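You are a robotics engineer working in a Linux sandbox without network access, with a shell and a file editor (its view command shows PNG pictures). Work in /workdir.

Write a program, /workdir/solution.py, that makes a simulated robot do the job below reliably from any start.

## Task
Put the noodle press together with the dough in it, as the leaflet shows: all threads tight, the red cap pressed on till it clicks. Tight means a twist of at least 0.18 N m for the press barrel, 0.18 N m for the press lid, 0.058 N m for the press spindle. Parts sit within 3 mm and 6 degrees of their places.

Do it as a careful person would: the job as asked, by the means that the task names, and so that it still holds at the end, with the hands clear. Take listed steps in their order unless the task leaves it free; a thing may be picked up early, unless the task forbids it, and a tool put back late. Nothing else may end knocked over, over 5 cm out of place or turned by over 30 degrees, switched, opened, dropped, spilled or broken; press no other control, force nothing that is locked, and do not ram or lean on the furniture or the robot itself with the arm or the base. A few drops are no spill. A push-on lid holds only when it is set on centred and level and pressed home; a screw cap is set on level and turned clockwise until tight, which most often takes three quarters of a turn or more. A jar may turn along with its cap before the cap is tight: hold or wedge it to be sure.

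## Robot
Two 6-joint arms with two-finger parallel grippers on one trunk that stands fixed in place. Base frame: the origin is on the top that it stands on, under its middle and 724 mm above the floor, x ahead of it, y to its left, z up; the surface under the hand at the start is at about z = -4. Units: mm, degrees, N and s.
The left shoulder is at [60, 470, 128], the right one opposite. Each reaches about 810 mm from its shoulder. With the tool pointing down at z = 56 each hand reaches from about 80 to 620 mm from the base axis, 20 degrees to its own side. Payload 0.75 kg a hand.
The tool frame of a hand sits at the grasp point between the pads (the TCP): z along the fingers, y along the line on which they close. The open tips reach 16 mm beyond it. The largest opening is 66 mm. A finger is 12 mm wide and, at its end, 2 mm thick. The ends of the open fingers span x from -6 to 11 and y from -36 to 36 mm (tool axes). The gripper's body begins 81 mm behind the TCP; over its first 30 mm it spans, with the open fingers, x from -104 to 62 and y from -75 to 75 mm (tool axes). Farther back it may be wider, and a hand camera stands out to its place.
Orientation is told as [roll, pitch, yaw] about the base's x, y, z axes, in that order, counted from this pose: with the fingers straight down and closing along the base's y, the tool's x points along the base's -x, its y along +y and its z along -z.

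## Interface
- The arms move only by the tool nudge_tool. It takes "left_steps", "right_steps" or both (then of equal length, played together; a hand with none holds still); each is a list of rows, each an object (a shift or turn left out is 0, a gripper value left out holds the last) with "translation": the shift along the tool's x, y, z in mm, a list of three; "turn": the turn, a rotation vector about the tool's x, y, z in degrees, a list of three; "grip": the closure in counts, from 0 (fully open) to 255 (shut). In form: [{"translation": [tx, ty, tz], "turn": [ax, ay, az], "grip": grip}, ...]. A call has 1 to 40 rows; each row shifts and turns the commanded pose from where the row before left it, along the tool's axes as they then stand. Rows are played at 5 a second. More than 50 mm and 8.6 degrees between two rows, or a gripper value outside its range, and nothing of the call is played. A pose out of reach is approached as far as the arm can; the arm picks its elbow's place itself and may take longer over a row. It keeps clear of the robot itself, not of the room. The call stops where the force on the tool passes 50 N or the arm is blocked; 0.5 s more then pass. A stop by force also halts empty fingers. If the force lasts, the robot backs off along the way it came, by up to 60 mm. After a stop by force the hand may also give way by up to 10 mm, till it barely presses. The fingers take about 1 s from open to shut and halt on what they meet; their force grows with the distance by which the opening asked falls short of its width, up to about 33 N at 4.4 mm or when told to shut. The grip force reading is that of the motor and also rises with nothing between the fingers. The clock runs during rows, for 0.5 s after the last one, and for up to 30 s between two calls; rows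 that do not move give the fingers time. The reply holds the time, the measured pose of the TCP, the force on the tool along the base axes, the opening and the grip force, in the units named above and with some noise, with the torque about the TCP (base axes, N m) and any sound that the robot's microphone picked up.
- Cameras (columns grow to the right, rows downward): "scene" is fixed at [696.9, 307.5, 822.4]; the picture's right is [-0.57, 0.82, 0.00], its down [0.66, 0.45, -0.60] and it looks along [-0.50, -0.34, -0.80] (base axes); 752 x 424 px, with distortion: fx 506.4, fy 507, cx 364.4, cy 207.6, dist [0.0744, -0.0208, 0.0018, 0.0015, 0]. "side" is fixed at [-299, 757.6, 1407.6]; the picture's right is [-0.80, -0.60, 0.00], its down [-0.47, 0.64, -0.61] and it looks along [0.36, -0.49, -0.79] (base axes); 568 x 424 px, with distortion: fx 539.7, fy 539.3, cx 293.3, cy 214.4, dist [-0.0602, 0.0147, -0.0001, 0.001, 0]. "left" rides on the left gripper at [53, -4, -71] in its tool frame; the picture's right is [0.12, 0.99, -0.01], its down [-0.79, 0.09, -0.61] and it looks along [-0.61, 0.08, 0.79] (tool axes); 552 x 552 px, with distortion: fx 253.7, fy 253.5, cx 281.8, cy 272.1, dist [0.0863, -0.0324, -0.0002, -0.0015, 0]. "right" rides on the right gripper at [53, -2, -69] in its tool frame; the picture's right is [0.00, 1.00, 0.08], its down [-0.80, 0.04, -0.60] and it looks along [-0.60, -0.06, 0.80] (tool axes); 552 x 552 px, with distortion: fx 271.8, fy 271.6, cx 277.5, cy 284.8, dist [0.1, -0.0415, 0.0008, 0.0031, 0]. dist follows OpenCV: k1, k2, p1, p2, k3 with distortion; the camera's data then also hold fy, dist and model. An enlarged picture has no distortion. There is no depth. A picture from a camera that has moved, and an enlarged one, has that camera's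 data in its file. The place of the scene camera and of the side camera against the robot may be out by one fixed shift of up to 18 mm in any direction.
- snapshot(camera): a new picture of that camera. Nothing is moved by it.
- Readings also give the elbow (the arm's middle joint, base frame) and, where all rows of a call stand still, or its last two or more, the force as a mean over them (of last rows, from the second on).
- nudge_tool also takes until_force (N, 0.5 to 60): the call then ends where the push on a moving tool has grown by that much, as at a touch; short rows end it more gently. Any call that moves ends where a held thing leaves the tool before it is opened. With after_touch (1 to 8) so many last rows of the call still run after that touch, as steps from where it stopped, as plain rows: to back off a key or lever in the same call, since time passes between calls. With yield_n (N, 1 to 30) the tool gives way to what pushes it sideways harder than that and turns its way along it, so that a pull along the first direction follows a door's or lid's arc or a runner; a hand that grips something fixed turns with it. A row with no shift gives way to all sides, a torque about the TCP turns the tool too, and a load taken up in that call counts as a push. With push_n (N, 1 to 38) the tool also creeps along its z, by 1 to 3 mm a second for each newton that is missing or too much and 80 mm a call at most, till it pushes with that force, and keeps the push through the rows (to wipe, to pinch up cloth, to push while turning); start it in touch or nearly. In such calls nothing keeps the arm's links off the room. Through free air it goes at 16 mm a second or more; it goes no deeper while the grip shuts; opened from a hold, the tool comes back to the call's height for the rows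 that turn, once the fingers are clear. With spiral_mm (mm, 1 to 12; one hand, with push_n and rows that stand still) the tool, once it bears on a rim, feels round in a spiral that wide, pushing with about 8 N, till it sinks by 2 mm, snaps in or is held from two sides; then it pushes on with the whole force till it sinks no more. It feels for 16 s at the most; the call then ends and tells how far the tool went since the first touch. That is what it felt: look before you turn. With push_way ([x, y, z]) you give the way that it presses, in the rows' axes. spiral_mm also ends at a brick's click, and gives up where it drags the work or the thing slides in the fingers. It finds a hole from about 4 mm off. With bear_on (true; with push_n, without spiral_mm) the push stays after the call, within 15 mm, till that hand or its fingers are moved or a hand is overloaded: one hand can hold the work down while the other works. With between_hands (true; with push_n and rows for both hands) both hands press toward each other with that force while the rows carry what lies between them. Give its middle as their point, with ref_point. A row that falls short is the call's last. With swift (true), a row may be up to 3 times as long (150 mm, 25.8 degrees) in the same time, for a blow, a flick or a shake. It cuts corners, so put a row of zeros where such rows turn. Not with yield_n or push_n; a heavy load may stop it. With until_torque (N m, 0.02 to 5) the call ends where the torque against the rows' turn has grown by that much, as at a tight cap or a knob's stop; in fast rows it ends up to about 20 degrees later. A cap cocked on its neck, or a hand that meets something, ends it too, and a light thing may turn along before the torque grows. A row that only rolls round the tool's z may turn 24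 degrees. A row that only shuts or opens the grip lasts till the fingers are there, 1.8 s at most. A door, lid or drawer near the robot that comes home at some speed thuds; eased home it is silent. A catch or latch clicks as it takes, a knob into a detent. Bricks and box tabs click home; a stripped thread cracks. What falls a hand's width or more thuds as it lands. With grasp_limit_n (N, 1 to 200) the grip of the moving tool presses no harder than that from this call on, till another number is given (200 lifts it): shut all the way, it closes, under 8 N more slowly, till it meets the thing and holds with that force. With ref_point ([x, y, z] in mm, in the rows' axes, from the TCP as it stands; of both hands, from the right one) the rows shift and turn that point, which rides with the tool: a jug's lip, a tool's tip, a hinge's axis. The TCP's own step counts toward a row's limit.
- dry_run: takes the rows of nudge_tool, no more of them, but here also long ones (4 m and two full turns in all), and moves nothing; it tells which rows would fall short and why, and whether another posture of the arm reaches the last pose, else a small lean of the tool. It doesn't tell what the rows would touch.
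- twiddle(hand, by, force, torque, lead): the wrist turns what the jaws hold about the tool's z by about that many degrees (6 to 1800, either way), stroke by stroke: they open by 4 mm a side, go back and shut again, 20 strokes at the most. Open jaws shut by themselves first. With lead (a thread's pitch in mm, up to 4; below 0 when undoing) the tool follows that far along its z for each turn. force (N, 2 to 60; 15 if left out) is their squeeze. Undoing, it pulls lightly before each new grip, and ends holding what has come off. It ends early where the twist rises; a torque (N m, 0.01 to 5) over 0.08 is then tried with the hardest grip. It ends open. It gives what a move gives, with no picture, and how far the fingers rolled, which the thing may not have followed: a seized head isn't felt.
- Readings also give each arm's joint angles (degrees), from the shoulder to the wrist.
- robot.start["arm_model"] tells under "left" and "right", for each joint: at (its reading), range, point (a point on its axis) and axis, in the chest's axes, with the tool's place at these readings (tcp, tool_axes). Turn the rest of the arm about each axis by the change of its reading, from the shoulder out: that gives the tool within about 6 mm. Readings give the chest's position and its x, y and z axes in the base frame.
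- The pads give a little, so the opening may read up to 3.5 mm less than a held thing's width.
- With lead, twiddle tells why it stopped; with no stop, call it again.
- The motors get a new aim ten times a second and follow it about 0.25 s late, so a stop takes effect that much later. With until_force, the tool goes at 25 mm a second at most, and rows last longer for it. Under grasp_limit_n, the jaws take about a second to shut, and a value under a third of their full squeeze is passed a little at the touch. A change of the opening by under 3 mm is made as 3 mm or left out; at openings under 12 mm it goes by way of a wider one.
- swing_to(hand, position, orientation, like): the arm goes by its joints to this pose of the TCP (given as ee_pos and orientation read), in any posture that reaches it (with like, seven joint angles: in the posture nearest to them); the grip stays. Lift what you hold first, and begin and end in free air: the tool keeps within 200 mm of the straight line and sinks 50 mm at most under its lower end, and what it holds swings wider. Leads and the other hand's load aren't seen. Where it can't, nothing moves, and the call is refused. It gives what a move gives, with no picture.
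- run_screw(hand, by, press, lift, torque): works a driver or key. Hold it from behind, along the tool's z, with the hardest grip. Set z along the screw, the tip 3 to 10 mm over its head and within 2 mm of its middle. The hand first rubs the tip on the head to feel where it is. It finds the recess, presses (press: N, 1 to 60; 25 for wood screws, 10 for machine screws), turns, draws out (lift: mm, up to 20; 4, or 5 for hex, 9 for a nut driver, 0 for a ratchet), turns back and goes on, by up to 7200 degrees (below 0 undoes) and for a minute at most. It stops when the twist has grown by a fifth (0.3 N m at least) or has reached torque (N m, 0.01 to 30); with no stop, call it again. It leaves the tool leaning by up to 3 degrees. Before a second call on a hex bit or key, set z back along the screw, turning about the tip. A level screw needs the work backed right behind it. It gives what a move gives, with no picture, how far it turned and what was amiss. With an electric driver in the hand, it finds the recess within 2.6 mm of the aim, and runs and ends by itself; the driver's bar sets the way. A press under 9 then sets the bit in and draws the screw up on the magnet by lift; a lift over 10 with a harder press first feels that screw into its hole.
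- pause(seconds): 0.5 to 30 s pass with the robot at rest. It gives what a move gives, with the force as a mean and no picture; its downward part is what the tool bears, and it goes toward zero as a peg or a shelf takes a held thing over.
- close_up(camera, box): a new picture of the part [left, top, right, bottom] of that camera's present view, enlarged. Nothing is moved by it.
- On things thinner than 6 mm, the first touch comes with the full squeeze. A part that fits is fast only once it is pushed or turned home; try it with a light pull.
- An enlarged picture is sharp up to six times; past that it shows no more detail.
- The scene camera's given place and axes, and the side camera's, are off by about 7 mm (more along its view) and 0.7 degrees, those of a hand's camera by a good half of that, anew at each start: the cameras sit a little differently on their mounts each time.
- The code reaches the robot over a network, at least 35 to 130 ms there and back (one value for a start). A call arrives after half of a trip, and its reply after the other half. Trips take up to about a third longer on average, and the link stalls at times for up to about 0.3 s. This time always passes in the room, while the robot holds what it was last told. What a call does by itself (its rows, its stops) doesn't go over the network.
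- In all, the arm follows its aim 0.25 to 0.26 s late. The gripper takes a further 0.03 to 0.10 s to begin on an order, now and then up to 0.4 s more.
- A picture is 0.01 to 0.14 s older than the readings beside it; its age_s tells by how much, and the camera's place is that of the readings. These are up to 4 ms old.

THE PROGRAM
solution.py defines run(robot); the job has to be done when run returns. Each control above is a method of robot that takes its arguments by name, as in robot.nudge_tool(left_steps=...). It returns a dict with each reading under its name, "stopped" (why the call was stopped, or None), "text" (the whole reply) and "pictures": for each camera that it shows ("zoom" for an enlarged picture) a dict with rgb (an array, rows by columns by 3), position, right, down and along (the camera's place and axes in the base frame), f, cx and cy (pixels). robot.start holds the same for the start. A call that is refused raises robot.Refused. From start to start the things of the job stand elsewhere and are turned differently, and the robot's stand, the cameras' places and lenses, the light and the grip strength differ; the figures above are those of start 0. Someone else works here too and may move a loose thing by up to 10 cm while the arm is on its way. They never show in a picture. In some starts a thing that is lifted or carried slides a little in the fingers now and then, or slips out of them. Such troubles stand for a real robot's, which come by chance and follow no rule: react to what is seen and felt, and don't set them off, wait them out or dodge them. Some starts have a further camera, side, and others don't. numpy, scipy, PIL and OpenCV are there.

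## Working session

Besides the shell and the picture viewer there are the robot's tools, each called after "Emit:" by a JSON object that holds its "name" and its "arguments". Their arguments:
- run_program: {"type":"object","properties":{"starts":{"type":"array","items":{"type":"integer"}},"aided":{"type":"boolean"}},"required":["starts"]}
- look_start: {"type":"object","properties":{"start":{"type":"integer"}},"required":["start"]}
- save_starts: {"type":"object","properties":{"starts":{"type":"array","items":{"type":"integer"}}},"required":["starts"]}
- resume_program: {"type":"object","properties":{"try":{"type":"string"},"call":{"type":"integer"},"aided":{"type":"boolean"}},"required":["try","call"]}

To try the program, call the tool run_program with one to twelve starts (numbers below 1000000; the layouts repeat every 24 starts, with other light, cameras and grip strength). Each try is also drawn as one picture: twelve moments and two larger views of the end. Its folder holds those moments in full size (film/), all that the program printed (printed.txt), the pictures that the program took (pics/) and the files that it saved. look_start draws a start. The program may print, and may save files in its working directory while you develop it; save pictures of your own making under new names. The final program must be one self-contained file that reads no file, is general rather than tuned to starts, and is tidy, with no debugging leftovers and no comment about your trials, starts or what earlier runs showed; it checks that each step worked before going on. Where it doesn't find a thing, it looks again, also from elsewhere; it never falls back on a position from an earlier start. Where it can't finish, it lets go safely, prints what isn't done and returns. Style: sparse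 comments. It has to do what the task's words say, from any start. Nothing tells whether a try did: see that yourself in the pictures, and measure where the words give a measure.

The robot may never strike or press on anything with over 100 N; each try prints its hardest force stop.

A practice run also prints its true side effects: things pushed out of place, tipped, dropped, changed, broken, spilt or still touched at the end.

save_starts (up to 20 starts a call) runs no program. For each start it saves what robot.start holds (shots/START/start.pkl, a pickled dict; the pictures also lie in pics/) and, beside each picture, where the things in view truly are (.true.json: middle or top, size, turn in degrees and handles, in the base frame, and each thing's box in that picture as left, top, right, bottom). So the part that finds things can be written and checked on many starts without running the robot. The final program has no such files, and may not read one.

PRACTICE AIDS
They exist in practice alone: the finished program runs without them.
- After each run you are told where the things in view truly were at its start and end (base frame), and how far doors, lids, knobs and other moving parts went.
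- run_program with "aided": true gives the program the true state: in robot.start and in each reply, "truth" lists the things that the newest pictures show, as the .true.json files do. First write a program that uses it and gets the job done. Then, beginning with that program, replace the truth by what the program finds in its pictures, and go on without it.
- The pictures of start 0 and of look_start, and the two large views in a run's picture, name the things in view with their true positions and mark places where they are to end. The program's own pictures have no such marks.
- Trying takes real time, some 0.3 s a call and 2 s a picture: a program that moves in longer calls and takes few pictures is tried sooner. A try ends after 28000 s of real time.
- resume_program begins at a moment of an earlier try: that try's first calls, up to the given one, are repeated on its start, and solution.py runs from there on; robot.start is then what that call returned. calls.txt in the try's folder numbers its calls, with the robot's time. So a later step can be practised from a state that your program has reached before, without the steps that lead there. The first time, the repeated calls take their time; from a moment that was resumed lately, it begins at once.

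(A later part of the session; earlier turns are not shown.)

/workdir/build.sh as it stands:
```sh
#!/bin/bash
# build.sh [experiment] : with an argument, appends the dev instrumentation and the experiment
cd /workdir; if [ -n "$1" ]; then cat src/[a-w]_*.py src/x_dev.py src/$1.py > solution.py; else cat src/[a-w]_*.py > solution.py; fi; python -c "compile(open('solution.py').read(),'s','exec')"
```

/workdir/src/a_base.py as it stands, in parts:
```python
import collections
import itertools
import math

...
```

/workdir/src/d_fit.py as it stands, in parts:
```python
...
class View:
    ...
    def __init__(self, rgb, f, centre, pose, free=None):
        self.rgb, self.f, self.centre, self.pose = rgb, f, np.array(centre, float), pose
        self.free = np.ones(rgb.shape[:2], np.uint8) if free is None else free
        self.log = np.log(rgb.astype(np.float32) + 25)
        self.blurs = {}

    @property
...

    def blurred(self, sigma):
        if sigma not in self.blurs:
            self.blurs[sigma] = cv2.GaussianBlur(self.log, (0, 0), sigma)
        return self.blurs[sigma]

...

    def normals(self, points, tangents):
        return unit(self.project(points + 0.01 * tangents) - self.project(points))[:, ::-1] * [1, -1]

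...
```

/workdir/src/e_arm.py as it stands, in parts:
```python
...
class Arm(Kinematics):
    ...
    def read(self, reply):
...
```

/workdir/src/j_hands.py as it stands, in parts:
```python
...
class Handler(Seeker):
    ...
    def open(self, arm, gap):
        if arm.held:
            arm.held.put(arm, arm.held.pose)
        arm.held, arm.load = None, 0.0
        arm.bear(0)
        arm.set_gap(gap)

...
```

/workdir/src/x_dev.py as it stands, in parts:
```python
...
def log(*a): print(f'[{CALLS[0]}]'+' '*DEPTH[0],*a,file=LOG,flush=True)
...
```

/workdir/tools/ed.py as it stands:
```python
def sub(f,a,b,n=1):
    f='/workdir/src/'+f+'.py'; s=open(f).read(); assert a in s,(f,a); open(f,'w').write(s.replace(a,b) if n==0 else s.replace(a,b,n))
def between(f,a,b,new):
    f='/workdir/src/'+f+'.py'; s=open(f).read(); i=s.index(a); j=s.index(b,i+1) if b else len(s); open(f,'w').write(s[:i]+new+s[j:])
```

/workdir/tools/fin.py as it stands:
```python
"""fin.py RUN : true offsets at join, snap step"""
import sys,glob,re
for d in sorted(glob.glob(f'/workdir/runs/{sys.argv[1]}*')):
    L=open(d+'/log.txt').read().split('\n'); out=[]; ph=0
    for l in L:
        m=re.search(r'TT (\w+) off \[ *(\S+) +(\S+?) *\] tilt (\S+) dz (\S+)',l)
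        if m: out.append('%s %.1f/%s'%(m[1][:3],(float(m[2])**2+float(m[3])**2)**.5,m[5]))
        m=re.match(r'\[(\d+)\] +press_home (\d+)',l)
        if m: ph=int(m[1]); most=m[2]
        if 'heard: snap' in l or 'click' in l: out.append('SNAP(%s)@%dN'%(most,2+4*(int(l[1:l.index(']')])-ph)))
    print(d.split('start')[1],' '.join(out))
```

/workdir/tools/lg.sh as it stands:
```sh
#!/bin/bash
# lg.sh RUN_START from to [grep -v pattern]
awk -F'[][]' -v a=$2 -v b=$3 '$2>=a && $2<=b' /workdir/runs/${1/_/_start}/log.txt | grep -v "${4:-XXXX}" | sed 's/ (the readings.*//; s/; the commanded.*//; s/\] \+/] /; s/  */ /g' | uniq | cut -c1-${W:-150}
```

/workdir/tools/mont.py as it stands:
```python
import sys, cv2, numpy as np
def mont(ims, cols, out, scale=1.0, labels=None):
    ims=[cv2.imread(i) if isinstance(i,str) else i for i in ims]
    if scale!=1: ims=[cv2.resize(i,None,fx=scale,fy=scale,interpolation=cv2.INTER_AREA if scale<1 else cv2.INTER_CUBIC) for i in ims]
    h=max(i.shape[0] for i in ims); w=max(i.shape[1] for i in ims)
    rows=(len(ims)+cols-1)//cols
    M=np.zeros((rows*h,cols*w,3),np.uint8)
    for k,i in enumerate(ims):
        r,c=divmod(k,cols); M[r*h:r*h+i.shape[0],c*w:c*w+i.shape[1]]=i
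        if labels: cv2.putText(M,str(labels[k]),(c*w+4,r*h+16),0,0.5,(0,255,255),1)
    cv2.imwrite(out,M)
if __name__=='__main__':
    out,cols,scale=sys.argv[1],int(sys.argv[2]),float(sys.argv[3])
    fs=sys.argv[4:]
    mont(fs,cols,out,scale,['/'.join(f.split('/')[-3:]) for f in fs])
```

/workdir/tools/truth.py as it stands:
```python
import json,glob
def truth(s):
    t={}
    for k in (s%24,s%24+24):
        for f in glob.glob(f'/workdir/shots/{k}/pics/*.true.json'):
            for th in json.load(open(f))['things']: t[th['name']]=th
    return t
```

```bash
cd /workdir; for s in 87 92 94 96; do echo "-- $s"; cat runs/029_start$s/printed.txt | tail -3; tail -n2 runs/029_start$s/log.txt | cut -c1-120; tail -n1 runs/029_start$s/calls.txt; stat -c %y runs/029_start$s/log.txt; done; free -m; cat /sys/fs/cgroup/memory.max /sys/fs/cgroup/memory.events 2>/dev/null; dmesg 2>/dev/null | grep -i "killed\|oom" | tail -5 | cut -c1-220
```

```text
-- 87
[40]  find cap [  4. -14.  -4.] tilt 1/0 marks 0.36 0.00 299
[40]  find lid LOST  marks 0.00 0.13 302
40 93.1 s close_up
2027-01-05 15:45:04.279713443 +0000
-- 92
[22]  find handle [-9. 15. -5.] tilt 2/15 marks 0.66 0.32 83
[22]  find spindle [-5. 13.  0.] tilt 3/0 marks 0.51 0.29 88
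23 59.4 s nudge_tool
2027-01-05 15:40:42.567702405 +0000
-- 94
[22]  find dough [ -6. -25.   8.] tilt 4/0 marks 0.75 0.27 67
[22]  find barrel [-26. -28.  -3.] tilt 96/93 marks 0.59 0.35 91
22 30.1 s close_up
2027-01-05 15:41:42.843704947 +0000
-- 96
[22]  find spindle [-17.  20.   2.] tilt 2/0 marks 0.47 0.27 95
[28]  find dough LOST  marks 0.00 0.49 124
35 79.0 s nudge_tool
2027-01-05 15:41:19.199703950 +0000
               total        used        free      shared  buff/cache   available
Mem:            3983         374        3281          13         564        3609
Swap:              0           0           0
```

```bash
cd /workdir/tools && cat sv.py; echo ------; cat sv3.py
```

```text
"""surveys(run_dir): rebuild the surveys of a run -> (call, job, shots, truth)"""
import sys,os,re,json,glob,copy; os.chdir('/tmp'); sys.path.insert(0,'/workdir/tools')
exec(open('/workdir/solution.py').read().split('trace(Job,')[0].replace("open('log.txt','w')","open(os.devnull,'w')").replace("open('fits.pkl','wb')","None")); fit_rigid=_fr
from truth import truth
from mont import mont
class F: pass
def zooms(d): return dict(zip([int(l.split()[0]) for l in open(d+'/calls.txt') if 'close_up' in l],sorted(glob.glob(d+'/pics/*_zoom.json'),key=lambda f:int(os.path.basename(f)[:-10]))))
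def surveys(d):
    s=int(re.findall(r'start(\d+)',d)[0]); L=open(d+'/log.txt').read().split('\n')
    ready=int([l for l in L if 'SAVED ready' in l][0].split()[4]); w=load(Job,F(),d+'/state_ready.pkl')
    T={n.split()[-1]:dict(t) for n,t in truth(s).items()}; dz=float(re.findall(r'level \S+ \[(\S+),',[l for l in L if ' scale ' in l][0])[0])-T['stand']['foot_top_z'][0]
    for t in T.values(): t['centre']=np.add(t['centre'],Z*dz)
    pics=zooms(d); start=0; done=0; first=True
    for l in L:
        m=re.match(r'\[(\d+)\]\s*(.*)',l)
        if not m: continue
        c,t=int(m[1]),m[2]
        if t.startswith('survey'): start=c; first=True
        if t.startswith('TRUE'):
            m=re.match(r'TRUE (\w+) (\[.*?\]) (\S+) (\S+)',t); T[m[1]]=dict(centre=np.array(eval(m[2])),yaw=float(m[3]),tilt=float(m[4]))
        if t.startswith('find') and c>done:
            shots=[]
            for k in range(start,c+1):
                if k in pics:
                    j=json.load(open(pics[k])); cam=camera_pose(j); a=w.arms[int(cam[1,3]<0)]
                    if abs(j['f']*.62/a.lens['f']-1)>.12 or cam[2,3]<300: continue
                    a.q=a.inverse(cam@inv(a.given_mount)); a.load=0
                    v=View(cv2.imread(pics[k][:-4]+'png')[:,:,::-1].copy(),j['f'],(j['cx'],j['cy']),a.camera); Fingers(66).cover(v,a.tool); v.call=k; shots.append((a,a.q,v))
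            done=c; start=c+1
            if c>=ready and shots: yield c,first,w,shots,copy.deepcopy(T)
            first=False
def tfit(w,v,p,t):
    tilt=min(TILTS[p.name],key=lambda x:abs(x-t['tilt'])); spot=shift(*w.grounded(np.array(t['centre'],float)))
    R=[spot@r for r in w.rests(p,tilt)]
    if v.shows(w.cloud(p,R[0])).mean()<.8: return None
    return w.match(v,p,R,level_grid(24,2),[2,2,5,.03,.03,.06])
------
"""finder on recorded surveys: true mark / best false mark"""
from sv import *
for d in sys.argv[1:]:
    d='/workdir/runs/'+d.replace('_','_start'); seen=set()
    for c,first,w,shots,T in surveys(d):
        key=str([np.round(np.array(T[p.name]['centre'])/20) for p in w.parts])
        if not first or key in seen: continue
        seen.add(key); out=[]; t0=time.time()
        for p in w.parts:
            t=T[p.name]; p.lost=True; p.fallen=bool(os.environ.get('FALL'))
            if t['centre'][2]>65: p.put(w.left,shift(*t['centre'])@shift(z=-p.height/2)); p.lost=False
        for n in LOOKS:
            p=getattr(w,n); t=T[n]
            if not p.lost: continue
            Fs=[]; f0=w.finds; w.finds=lambda *a:[Fs.append((x[0]-w.unlikeliness(p,x[1]),x[1])) or x for x in f0(*a)]
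            w.find(p,shots); del w.finds
            ok=lambda x:apart(w.middle(p,x),t['centre'])<35 and abs(tilt_of(x)-t['tilt'])<25
            m=[max([x[0] for x in Fs if ok(x[1])==k] or [0]) for k in (1,0)]
            out.append(f'{n[:3]} {100*m[0]:.0f}/{100*m[1]:.0f}'+(' LOST' if p.lost else '' if ok(p.pose) else f' WRONG{(w.middle(p)-t["centre"]).round()[:2]}t{tilt_of(p.pose):.0f}'))
        print(d[-2:],c,*out,round(time.time()-t0),flush=True)
```

```bash
cd /workdir/tools && echo "import resource; print('peak MB',resource.getrusage(0).ru_maxrss//1024)" >> sv3.py && OMP_NUM_THREADS=1 python sv3.py 029_97 && python - <<'E'
from ed import *
sub('a_base','import collections\n','import collections\nimport functools\n')
sub('d_fit','''        self.log = np.log(rgb.astype(np.float32) + 25)
        self.blurs = {}
''','')
between('d_fit','    def blurred','    def normals','''    @functools.lru_cache(maxsize=6)
    def blurred(self, sigma):
        return cv2.GaussianBlur(cv2.LUT(self.rgb, np.log(np.arange(25, 281, dtype=np.float32))), (0, 0), sigma)

    @functools.lru_cache(maxsize=8)
    def slants(self, sigma):
        """At each pixel, the doubled angle of the edge there as a vector, short where the edge is faint."""
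        dy, dx = np.gradient(self.blurred(0.7 * sigma), axis=(0, 1))
        xx, yy, xy = (np.einsum("ijk,ijk->ij", a, b) for a, b in ((dx, dx), (dy, dy), (dx, dy)))
        field = np.dstack([xx - yy, 2 * xy]) / (xx + yy + np.float32(0.04 / sigma) ** 2)[..., None]
        return cv2.GaussianBlur(field, (0, 0), 0.7 * sigma) * self.free[..., None]

''')
E
cd ..; ./build.sh xx; cd tools; OMP_NUM_THREADS=1 python sv3.py 029_97; python -c "
import resource,cv2,numpy
from scipy.spatial.transform import Rotation
print(resource.getrusage(0).ru_maxrss//1024)"
```

```text
97 61 cap 64/13 die 87/39 sta 43/12 pis 76/29 lid 74/18 dou 86/19 bar 69/35 han 64/11 spi 52/18 20
97 113 cap 63/-11 die 87/41 sta 46/3 pis 75/37 lid 74/30 dou 92/18 bar 0/25 LOST han 63/11 spi 53/19 21
97 298 cap 65/-17 sta 23/-6 LOST pis 79/16 lid 77/25 han 66/19 spi 52/23 13
97 344 cap 59/-12 sta 23/8 LOST pis 0/23 LOST lid 78/26 han 65/14 spi 53/25 14
peak MB 462
97 61 cap 64/13 die 87/39 sta 43/12 pis 76/29 lid 74/18 dou 86/19 bar 69/35 han 64/11 spi 52/18 23
97 113 cap 63/-11 die 87/41 sta 46/3 pis 75/37 lid 74/30 dou 92/18 bar 0/25 LOST han 63/11 spi 53/19 23
97 298 cap 65/-17 sta 23/-6 LOST pis 79/16 lid 77/25 han 66/19 spi 52/23 14
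97 344 cap 59/-12 sta 23/8 LOST pis 0/23 LOST lid 78/26 han 65/14 spi 53/25 14
peak MB 189
77
```

```bash
cd /workdir; python tools/rs.py 029 2>&1 | grep -v "calls [0-9][0-9]\.[0-9] s"; python tools/fin.py 029 | grep die | sed 's/die[^o]*dou/dou/; s/lid.*han [^ ]*//'; tools/lg.sh 029_97 0 700 | grep "TRUE pis\|TRUE dou\|take .* [dp][oi][us]\|set_down\|!!\|find pis\|insert [dp]" | cut -c1-110 | sed -n 4,46p
```

```text
== 100 (L4) OK 560 calls 992.3 s
== 101 (L5) OK 541 calls 964.1 s
== 104 (L8) OK 590 calls 1035.0 s
    110 take left die | row 7: the held thing left the tool
== 106 (L10) OK 578 calls 1038.9 s
    84 take left barrel | the barrel is not where it was
== 93 (L21) OK 563 calls 1023.0 s
    119 set_down left die | row 6: the held thing left the tool
== 95 (L23) OK 634 calls 1167.1 s
    130 insert die | row 14: the held thing left the tool
== 97 (L1) FAIL after ['dough'] 615 calls 1396.6 s
    90 set_down right dough | the dough is not in the hand
    277 take left piston | the piston is not where it was
    324 take left piston | the piston does not keep still
    348 take right piston | there is no room to take the piston
    372 take right piston | there is no room to take the piston
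    414 look_on_press piston | the piston was not found
    439 take right piston | the piston is not where it was
    481 look_on_press piston | the piston was not found
== 98 (L2) FAIL after ['handle'] 757 calls 1392.2 s
    99 take left die | the die is not where it was
    541 take right cap | the right arm has no free way
    565 take right cap | the right arm has no free way
    588 take right cap | the right arm has no free way
    611 take right cap | the right arm has no free way
    634 take right cap | the right arm has no free way
    657 take right cap | the right arm has no free way
    680 take right cap | the right arm has no free way
100 dou 1.0/-0.7 pis 0.0/-1.4  SNAP(30)@18N cap 0.0/-0.3
101 dou 1.4/0.2 pis 0.0/-0.1  SNAP(30)@18N cap 0.0/0.5
104 dou 1.0/-0.4 pis 1.0/-1.7  SNAP(66)@38N cap 0.0/-0.2
106 dou 1.4/0.7 pis 1.0/-1.3  SNAP(30)@10N cap 0.0/0.9
93 dou 0.0/0.1 pis 1.4/-1.3  SNAP(30)@30N cap 0.0/0.2
95 dou 0.0/-0.3 pis 0.0/-0.9  SNAP(66)@50N cap 0.0/0.0
97 dou 1.4/0.1
98 dou 3.0/-0.7 pis 0.0/-1.2 
[79] take right dough (36,39,0,0,3.00)
[87] TRUE dough [327.0, -157.0, 49.0] 35.0 0 
[88] set_down right <[ 259.6 -196.9 7.5] z[0. 0.] h60>
[89] TRUE dough [255.0, -201.0, 50.0] 114.0 0 
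[90] !! the dough is not in the hand
[94] TRUE dough [256.0, -201.0, 27.0] 115.0 0 
[113] find piston [-2. 6. 5.] tilt 1/0 marks 0.75 0.37 512
[138] set_down left <[233.4 51.7 7.8] z[0. 0.] h-40>
[157] insert die
[242] take right dough (36,39,0,0,3.00)
[249] TRUE dough [255.0, -201.0, 50.0] 115.0 0 
[250] insert dough
[251] TRUE dough [418.0, -168.0, 195.0] 95.0 0 
[254] TRUE dough [400.0, -184.0, 189.0] 95.0 0 
[255] TRUE dough [400.0, -184.0, 180.0] 95.0 0 
[258] TRUE dough [400.0, -184.0, 146.0] 95.0 0 
[259] TRUE dough [400.0, -185.0, 152.0] 95.0 0 
[260] TRUE dough [400.0, -184.0, 146.0] 95.0 0 
[261] TRUE dough [399.0, -185.0, 154.0] 95.0 0 
[262] TRUE dough [399.0, -185.0, 147.0] 95.0 0 
[263] TRUE dough [399.0, -184.0, 154.0] 95.0 0 
[264] TRUE dough [399.0, -185.0, 143.0] 95.0 0 
[265] TRUE dough [399.0, -185.0, 152.0] 95.0 0 
[266] TRUE dough [400.0, -184.0, 146.0] 95.0 0 
[268] TRUE dough [399.0, -186.0, 103.0] 96.0 0 
[272] take left piston (15.50,14,0,0,3.00)
[275] TRUE piston [226.0, 178.0, 16.0] 155.0 0 
[277] !! the piston is not where it was
[298] find piston [-1. 5. -7.] tilt 179/0 marks 0.95 0.30 967
[298] take left piston (6,45.80,-148.13,3.00,3.00)
[306] TRUE piston [226.0, 178.0, 39.0] 155.0 0 
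[307] set_down left <[242.8 59.6 30.7] z[-43.9 -36.8] h-140>
[308] TRUE piston [243.0, 57.0, 51.0] 125.0 87 
[310] TRUE piston [244.0, 59.0, 36.0] 126.0 87 
[311] TRUE piston [244.0, 59.0, 25.0] 127.0 88 
[313] TRUE piston [249.0, 55.0, 25.0] 131.0 90 
[315] take left piston (6,45.80,42.55,3.00,3.00)
[324] !! the piston does not keep still
[344] find piston [-6. 1. -3.] tilt 176/90 marks 0.50 0.30 1099
[344] take right piston (6,45.80,127.99,3.00,3.00)
[348] !! there is no room to take the piston
[368] find piston [-6. 1. -4.] tilt 176/90 marks 0.57 0.36 1175
[368] take right piston (6,45.80,127.79,3.00,3.00)
```

```bash
cd /workdir; tools/lg.sh 029_98 0 700 '> locate\|^[^ ]* locate' | grep -A45 "insert dough" | tail -32 | sed 's/ F\[.*gap/ gap/' | cut -c1-130;  tools/lg.sh 029_97 87 94 | grep "fit\|gap"; python tools/mont.py /tmp/m.png 3 0.6 runs/029_start97/o0088.jpg runs/029_start97/o0090.jpg runs/029_start97/o0092.jpg
```

```text
[295] glide miss [ 0.2 -0.08 -1.35] <[277.2 -97.7 222.1] z[0.3 0.4] h-120> gap 36.4 2.3N
[295] settle True 3 [ 0.05 -0.31 -1.34 -0.37 0.24 -0.01]
[295] locate_press right 2
[296] fit s=0.80 n=996 [-0. -0.27 -0.47 -0.04 0.03 0. ] <[ 275.7 -100.7 74.3] z[0. 0.] h-10>
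[297] fit s=0.87 n=163 [ 0.59 -0.01 0.06 -0. -0. -0. ] <[ 275.4 -100.3 171.9] z[-0.2 -0.5] h21>
[297] held True <[ 3.8 0.1 50.2] z[-0. -0.] h-141>
[297] -> offer 0
[298] TRUE dough [271.0, -100.0, 158.0] -29.0 0 
[298] glide miss [-1.26 0.88 -1.2 ] <[278.9 -98.3 186.7] z[0.2 0.1] h-120> gap 36.4 2.3N
[299] TRUE dough [271.0, -99.0, 164.0] -29.0 0 
[299] glide miss [-0.88 0.06 1.35] <[278.6 -97.5 192.8] z[0.1 0.2] h-120> gap 36.4 2.0N
[300] TRUE dough [270.0, -99.0, 158.0] -29.0 0 
[300] glide miss [-0.62 -0.07 -0.58] <[278.3 -97.4 186.1] z[0.2 0.3] h-120> gap 36.4 1.9N
[301] TRUE dough [270.0, -99.0, 165.0] -29.0 0 
[301] glide miss [-0.14 -0.26 1.55] <[277.8 -97.2 192.9] z[0.2 0.1] h-120> gap 36.4 2.4N
[302] TRUE dough [270.0, -98.0, 158.0] -29.0 0 
[302] glide miss [ 0.05 -0.46 -1.6 ] <[277.6 -97. 187.1] z[0.1 0.3] h-120> gap 36.4 2.0N
[303] TRUE dough [270.0, -99.0, 162.0] -29.0 0 
[303] glide miss [0.41 0.28 3.84] <[277.3 -97.7 190.6] z[ 0. -0.] h-120> gap 36.4 2.2N
[304] TRUE dough [270.0, -99.0, 156.0] -29.0 0 
[304] glide miss [-0.11 0.45 1.05] <[277.8 -97.9 184.4] z[0.2 0.1] h-120> gap 36.4 1.9N
[304] settle True 5 [-0.2 0.43 1.05 -0.04 0.15 0.02]
[304] let_go right 53.76
[306] TRUE dough [270.0, -103.0, 113.0] -15.0 0 
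[306] gap (53.76) <[277.9 -97.1 184.3] z[0.2 0.3] h-120> gap 53.3 0.1N
[307] glide miss [0.1 0.05 1.28] <[277.6 -97.3 222. ] z[0.3 0.3] h-120> gap 53.3 0.1N
[307] seated dough
[307] locate_press right 10
[308] fit s=0.80 n=1129 [-0.38 0.2 0.01 -0.06 0.03 0. ] <[ 275.3 -100.5 74.3] z[0. 0.1] h-10>
[308] locate right dough 8
[309] fit s=0.92 n=87 [-0.68 -0.52 -0. -0. -0. 0. ] <[ 275. -104.2 91.7] z[-0. 0.] h0>
[309] -> seated True
[87] glide miss [-0.3 -0.24 0.64] <[ 331.9 -152.3 80.7] z[-0.1 -0.1] h160> F[1.8, 1.2, -5.0] M[-0.03, 0.12, -0.11] gap 31.9 4.2N
[88] fit s=0.46 n=142 [-1.74 -0.06 0.03 0. 0. -0. ] <[ 330.5 -152. 32.2] z[-0. 0.2] h0>
[90] fit s=0.44 n=139 [-1.95 0.11 0.02 -0.02 0. -0. ] <[ 260.4 -194.2 33.2] z[-0.1 -0. ] h80>
[91] gap (0,3) <[ 260.2 -194.7 81.8] z[ 0. -0.1] h-120> F[1.08, 0.2, 2.81] M[-0.06, 0.08, -0.06] gap 33.1 4.9N
[92] fit s=0.44 n=138 [-1.65 0.08 0.02 -0.01 0. -0. ] <[ 260.2 -194.5 33.2] z[-0.1 -0. ] h80>
[94] gap (53.07) <[ 259.9 -195. 81.6] z[-0. -0.2] h-120> F[0.93, 1.07, -1.16] M[0.09, -0.11, 0.02] gap 52.8 0.0N
```

View /tmp/m.png

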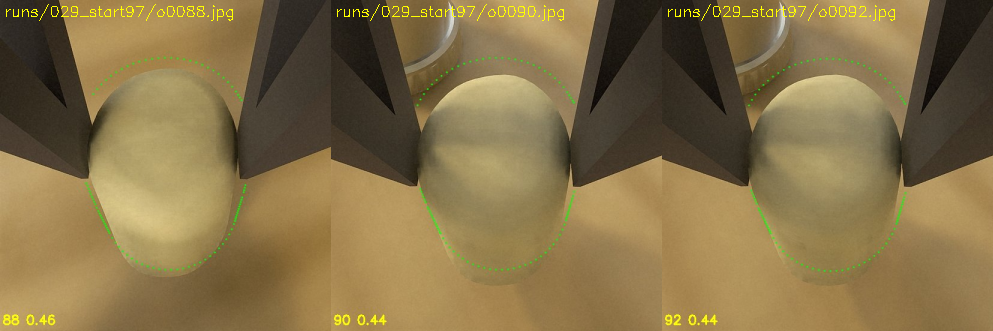

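```bash
cd /workdir; python - <<'E'
import re,glob
for f in sorted(glob.glob('/workdir/runs/02[45789]_start*/log.txt')):
    L=open(f).read().split('\n')
    k=[i for i,l in enumerate(L) if 'SEAT dough' in l]
    if not k: continue
    k=k[0]; T=[l.split('dough')[1].strip() for l in L[:k] if 'TRUE dough' in l][-2:]
    H=[l for l in L[:k] if 'held True' in l][-1].split('<')[1].split(' z')[0]
    G=[l for l in L[:k] if 'glide miss' in l][-2].split('gap')[1]
    print(f.split('start')[1][:3],*T,H,G,L[k].split('dough')[1].split('across')[0])
E
tools/lg.sh 029_97 79 88 '> locate' | sed 's/ F\[.*gap/ gap/'; grep scale runs/029_start97/log.txt; cat src/x12.py
```

```text
63/ [363.0, -125.0, 151.0] -78.0 0 [364.0, -126.0, 108.0] -78.0 0 [ 4.1  0.2 46.9]  32.9 4.5N  [ 0.51  0.3  -0.06] 
68/ [322.0, -96.0, 148.0] 112.0 0 [321.0, -95.0, 104.0] 114.0 0 [ 2.2 -0.1 46.9]  33.4 3.6N  [-1.28 -0.14 -0.02] 
69/ [224.0, -74.0, 150.0] 73.0 0 [224.0, -73.0, 106.0] 71.0 0 [ 0.9 -0.1 50.4]  34.0 2.7N  [-0.27 -0.65  0.  ] 
70/ [282.0, -109.0, 156.0] -80.0 0 [282.0, -109.0, 110.0] -82.0 0 [ 2.1 -0.  48.1]  34.5 4.4N  [-0.78 -0.64 -0.22] 
72/ [370.0, -121.0, 150.0] -168.0 0 [370.0, -121.0, 106.0] -168.0 0 [ 2.4  0.  46.1]  33.3 2.3N  [-0.29 -0.07  0.11] 
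73/ [412.0, -196.0, 143.0] 98.0 0 [409.0, -197.0, 103.0] 99.0 0 [ 2.4  0.  48.6]  35.8 1.5N  [-3.5   0.06  0.03] 
74/ [262.0, -109.0, 157.0] -66.0 0 [263.0, -110.0, 114.0] -66.0 0 [ 3.9 -0.3 50.3]  35.4 3.3N  [ 1.11 -1.53 -0.34] 
75/ [254.0, -99.0, 154.0] -9.0 0 [255.0, -99.0, 110.0] -9.0 0 [ 3.4  0.1 47.1]  31.8 1.9N  [-0.41 -0.29 -0.06] 
76/ [248.0, -93.0, 146.0] 173.0 0 [248.0, -93.0, 104.0] 169.0 0 [ 1.8  0.2 46.8]  31.9 3.8N  [ 0.04 -0.11  0.13] 
77/ [379.0, -126.0, 147.0] 48.0 0 [381.0, -126.0, 104.0] 54.0 0 [ 3.6  0.  48.8]  31.5 2.8N  [-0.34  0.07 -0.06] 
78/ [382.0, -160.0, 151.0] -23.0 0 [382.0, -160.0, 106.0] -26.0 0 [ 2.7  0.1 47.8]  34.0 3.3N  [-1.42 -1.13  0.03] 
79/ [268.0, -65.0, 147.0] -9.0 0 [268.0, -66.0, 102.0] -9.0 0 [ 3.9 -0.2 46.7]  31.4 1.5N  [-1.29 -2.   -0.12] 
80/ [363.0, -126.0, 151.0] 117.0 0 [363.0, -126.0, 106.0] 118.0 0 [ 1.  -0.1 48. ]  33.6 3.9N  [-1.02 -0.88  0.04] 
81/ [237.0, -11.0, 76.0] -39.0 0 [330.0, -129.0, 111.0] -79.0 0 [ 1.2 -0.  48. ]  53.0 0.1N  [-3.93  1.63 -0.34] 
82/ [264.0, -70.0, 152.0] 32.0 0 [262.0, -71.0, 108.0] 30.0 0 [ 3.8 -0.1 51.5]  34.3 3.3N  [-1.51 -1.23 -0.  ] 
83/ [226.0, -73.0, 147.0] 48.0 0 [227.0, -73.0, 104.0] 49.0 0 [ 4.6 -0.2 49.1]  35.2 3.1N  [ 0.65 -0.57 -0.13] 
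84/ [249.0, -115.0, 149.0] 38.0 180 [250.0, -114.0, 106.0] 35.0 180 [ 3.3 -0.  46.3]  32.5 3.9N  [ 0.57  0.83 -0.14] 
85/ [277.0, -102.0, 144.0] 170.0 0 [277.0, -102.0, 100.0] 164.0 0 [ 2.6  0.3 44.4]  32.2 3.5N  [0.69 0.46 0.14] 
86/ [359.0, -126.0, 143.0] -166.0 0 [359.0, -126.0, 102.0] -166.0 0 [ 2.4  0.2 44.8]  31.3 4.4N  [ 0.18 -0.24  0.03] 
89/ [393.0, -148.0, 156.0] 154.0 1 [393.0, -148.0, 112.0] 154.0 0 [ 4.6  0.1 47.3]  33.7 3.5N  [ 0.65  0.82 -0.04] 
90/ [264.0, -86.0, 152.0] 150.0 0 [265.0, -87.0, 110.0] 150.0 0 [ 2.7  0.1 46.8]  33.4 3.7N  [ 0.52 -0.5   0.04] 
91/ [388.0, -161.0, 147.0] 43.0 0 [387.0, -161.0, 103.0] 43.0 0 [ 5.3 -0.3 48.2]  31.6 4.7N  [-0.47  0.78  0.15] 
100 [270.0, -91.0, 145.0] 173.0 0 [270.0, -91.0, 104.0] 166.0 0 [ 2.9  0.4 47.5]  31.3 5.6N  [ 0.27 -1.19  0.08] 
101 [376.0, -132.0, 142.0] 48.0 1 [375.0, -134.0, 104.0] 49.0 0 [ 5.2 -0.1 47.6]  31.9 3.7N  [ 0.23 -0.31  0.16] 
104 [366.0, -133.0, 150.0] -2.0 0 [367.0, -133.0, 106.0] -1.0 0 [ 2.4 -0.1 47.7]  33.8 4.9N  [-0.25  0.3   0.12] 
106 [275.0, -69.0, 151.0] -73.0 0 [273.0, -70.0, 108.0] -76.0 0 [ 0.9  0.  46.1]  35.0 3.2N  [-1.22 -1.03  0.07] 
93/ [234.0, -72.0, 151.0] 74.0 0 [234.0, -72.0, 106.0] 71.0 0 [ 2.7  0.  48.5]  32.8 4.2N  [-0.09 -0.34 -0.32] 
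95/ [405.0, -194.0, 146.0] 99.0 0 [405.0, -194.0, 102.0] 101.0 0 [ 1.4 -0.1 51.5]  32.6 5.2N  [-1.21 -0.77 -0.14] 
97/ [400.0, -184.0, 146.0] 95.0 0 [399.0, -186.0, 103.0] 96.0 0 [ 1.6 -0.2 48.7]  33.8 4.3N  [-1.05 -1.2  -0.06] 
98/ [270.0, -99.0, 156.0] -29.0 0 [270.0, -103.0, 113.0] -15.0 0 [ 3.8  0.1 50.2]  36.4 1.9N  [-0.3  -3.72 -0.02] 
[79] fit s=0.78 n=479 [-0.14 0.47 0.1 -0.35 -0.31 0. ] <[260.2 -96.5 9.3] z[-0.3 0.4] h141>
[79] site [ 419.73 -190.1 7.54]
[79] move dough
[79] take right dough (36,39,0,0,3.00)
[81] gap (53.07) <[ 340.7 -423. 262. ] z[1.8 2.9] h-172> gap 52.8 0.1N
[82] locate right dough 12
[83] fit s=0.92 n=190 [-0.01 0.22 0.04 -0. 0.01 -0. ] <[ 328.7 -151.3 7.6] z[0. 0.] h-0>
[84] glide miss [ 0.33 0.45 -0.45] <[ 331.2 -152.9 69.2] z[-0. 0.1] h160> gap 52.8 0.1N
[85] glide miss [ 0.12 0.2 -0.4 ] <[ 331.4 -152.6 57.2] z[-0. 0.1] h160> gap 52.8 0.0N
[85] settle True 1 [ 0.12 0.2 -0.4 -0.09 -0. 0.12]
[86] gap (0,3) <[ 331.6 -152.6 56.3] z[-0.1 0.1] h160> gap 36.1 2.2N
[87] TRUE dough [327.0, -157.0, 49.0] 35.0 0 
[87] glide miss [-0.3 -0.24 0.64] <[ 331.9 -152.3 80.7] z[-0.1 -0.1] h160> gap 31.9 4.2N
[88] fit s=0.46 n=142 [-1.74 -0.06 0.03 0. 0. -0. ] <[ 330.5 -152. 32.2] z[-0. 0.2] h0>
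[88] held True <[ 1.3 -0.1 48.8] z[0.1 0.1] h160>
[88] set_down right <[ 259.6 -196.9 7.5] z[0. 0.] h60>
[61] scale 0.951 0.949 level 7.5 [3.0, 73.0] <[345.4 -57.1   0. ] z[0. 0.] h6>
def run(robot):
    START[0]=robot.start; w=Job(Spy(robot)); w.persist(w.prepare); w.choose_site()
    def up():
        while lying(w.barrel.pose): w.move(w.barrel)
    w.persist(up); p=w.dough; a=w.right; h=w.usual_hold(p)
    def drop(v):
        w.bring(p); w.take(a,p,h)
        spot=[s for _,s in w.free_spots(p) if apart(s,a.shoulder)<470][0]; SP.append(spot); spot=SP[0]
        pose=w.placing(a,p,h,spot,0)[1]; goal=shift(z=45)@w.hand_at(pose,h)
        w.travel(a,a.joints_for(shift(z=12)@goal,0)); a.glide(goal,6); w.check_held(a); before=p.pose; held=inv(a.tool)@before
        p.put(a,shift(z=w.level-before[2,3])@before); a.held,a.load=None,0.
        if v==0: a.bear(0)
        if v==3: a.set_gap(0,1)
        if v<2: a.set_gap(w.opening(h))
        else: a.set_gap(a.gap+7,3 if v==2 else 1); log('T',a.reply['t']); a.set_gap(w.opening(h))
        tool=a.tool; at=(tool@held)[:3,3]; p.put(a,frame(at=[*at[:2],w.level]))
        if not w.locate(a,p,12): p.miss(); raise Trouble('fell')
        log('DROP',v,((p.pose[:3,3]-at)*[1,1,0]@tool[:3,:3])[:2],'arm moved %.2f'%apart(at,before[:3,3]))
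    SP=[]
    for k in range(20): w.persist(drop,k%4)
```

```bash
cd /workdir && wc -l src/*.py && cat build.sh
```

```text
    93 src/a_base.py
   147 src/b_shapes.py
    25 src/c_parts.py
   182 src/d_fit.py
   233 src/e_arm.py
    96 src/f_calib.py
   202 src/g_world.py
   151 src/h_sight.py
   143 src/i_seek.py
   134 src/j_hands.py
   169 src/k_plan.py
   181 src/l_press.py
    89 src/m_job.py
    44 src/x0.py
    44 src/x1.py
    20 src/x10.py
    26 src/x11.py
    20 src/x12.py
     2 src/x13.py
    21 src/x2.py
    57 src/x3.py
    24 src/x4.py
    17 src/x5.py
    28 src/x6.py
    19 src/x7.py
    30 src/x8.py
    20 src/x9.py
   117 src/x_dev.py
     0 src/xx.py
  2334 total
#!/bin/bash
# build.sh [experiment] : with an argument, appends the dev instrumentation and the experiment
cd /workdir; if [ -n "$1" ]; then cat src/[a-w]_*.py src/x_dev.py src/$1.py > solution.py; else cat src/[a-w]_*.py > solution.py; fi; python -c "compile(open('solution.py').read(),'s','exec')"
```

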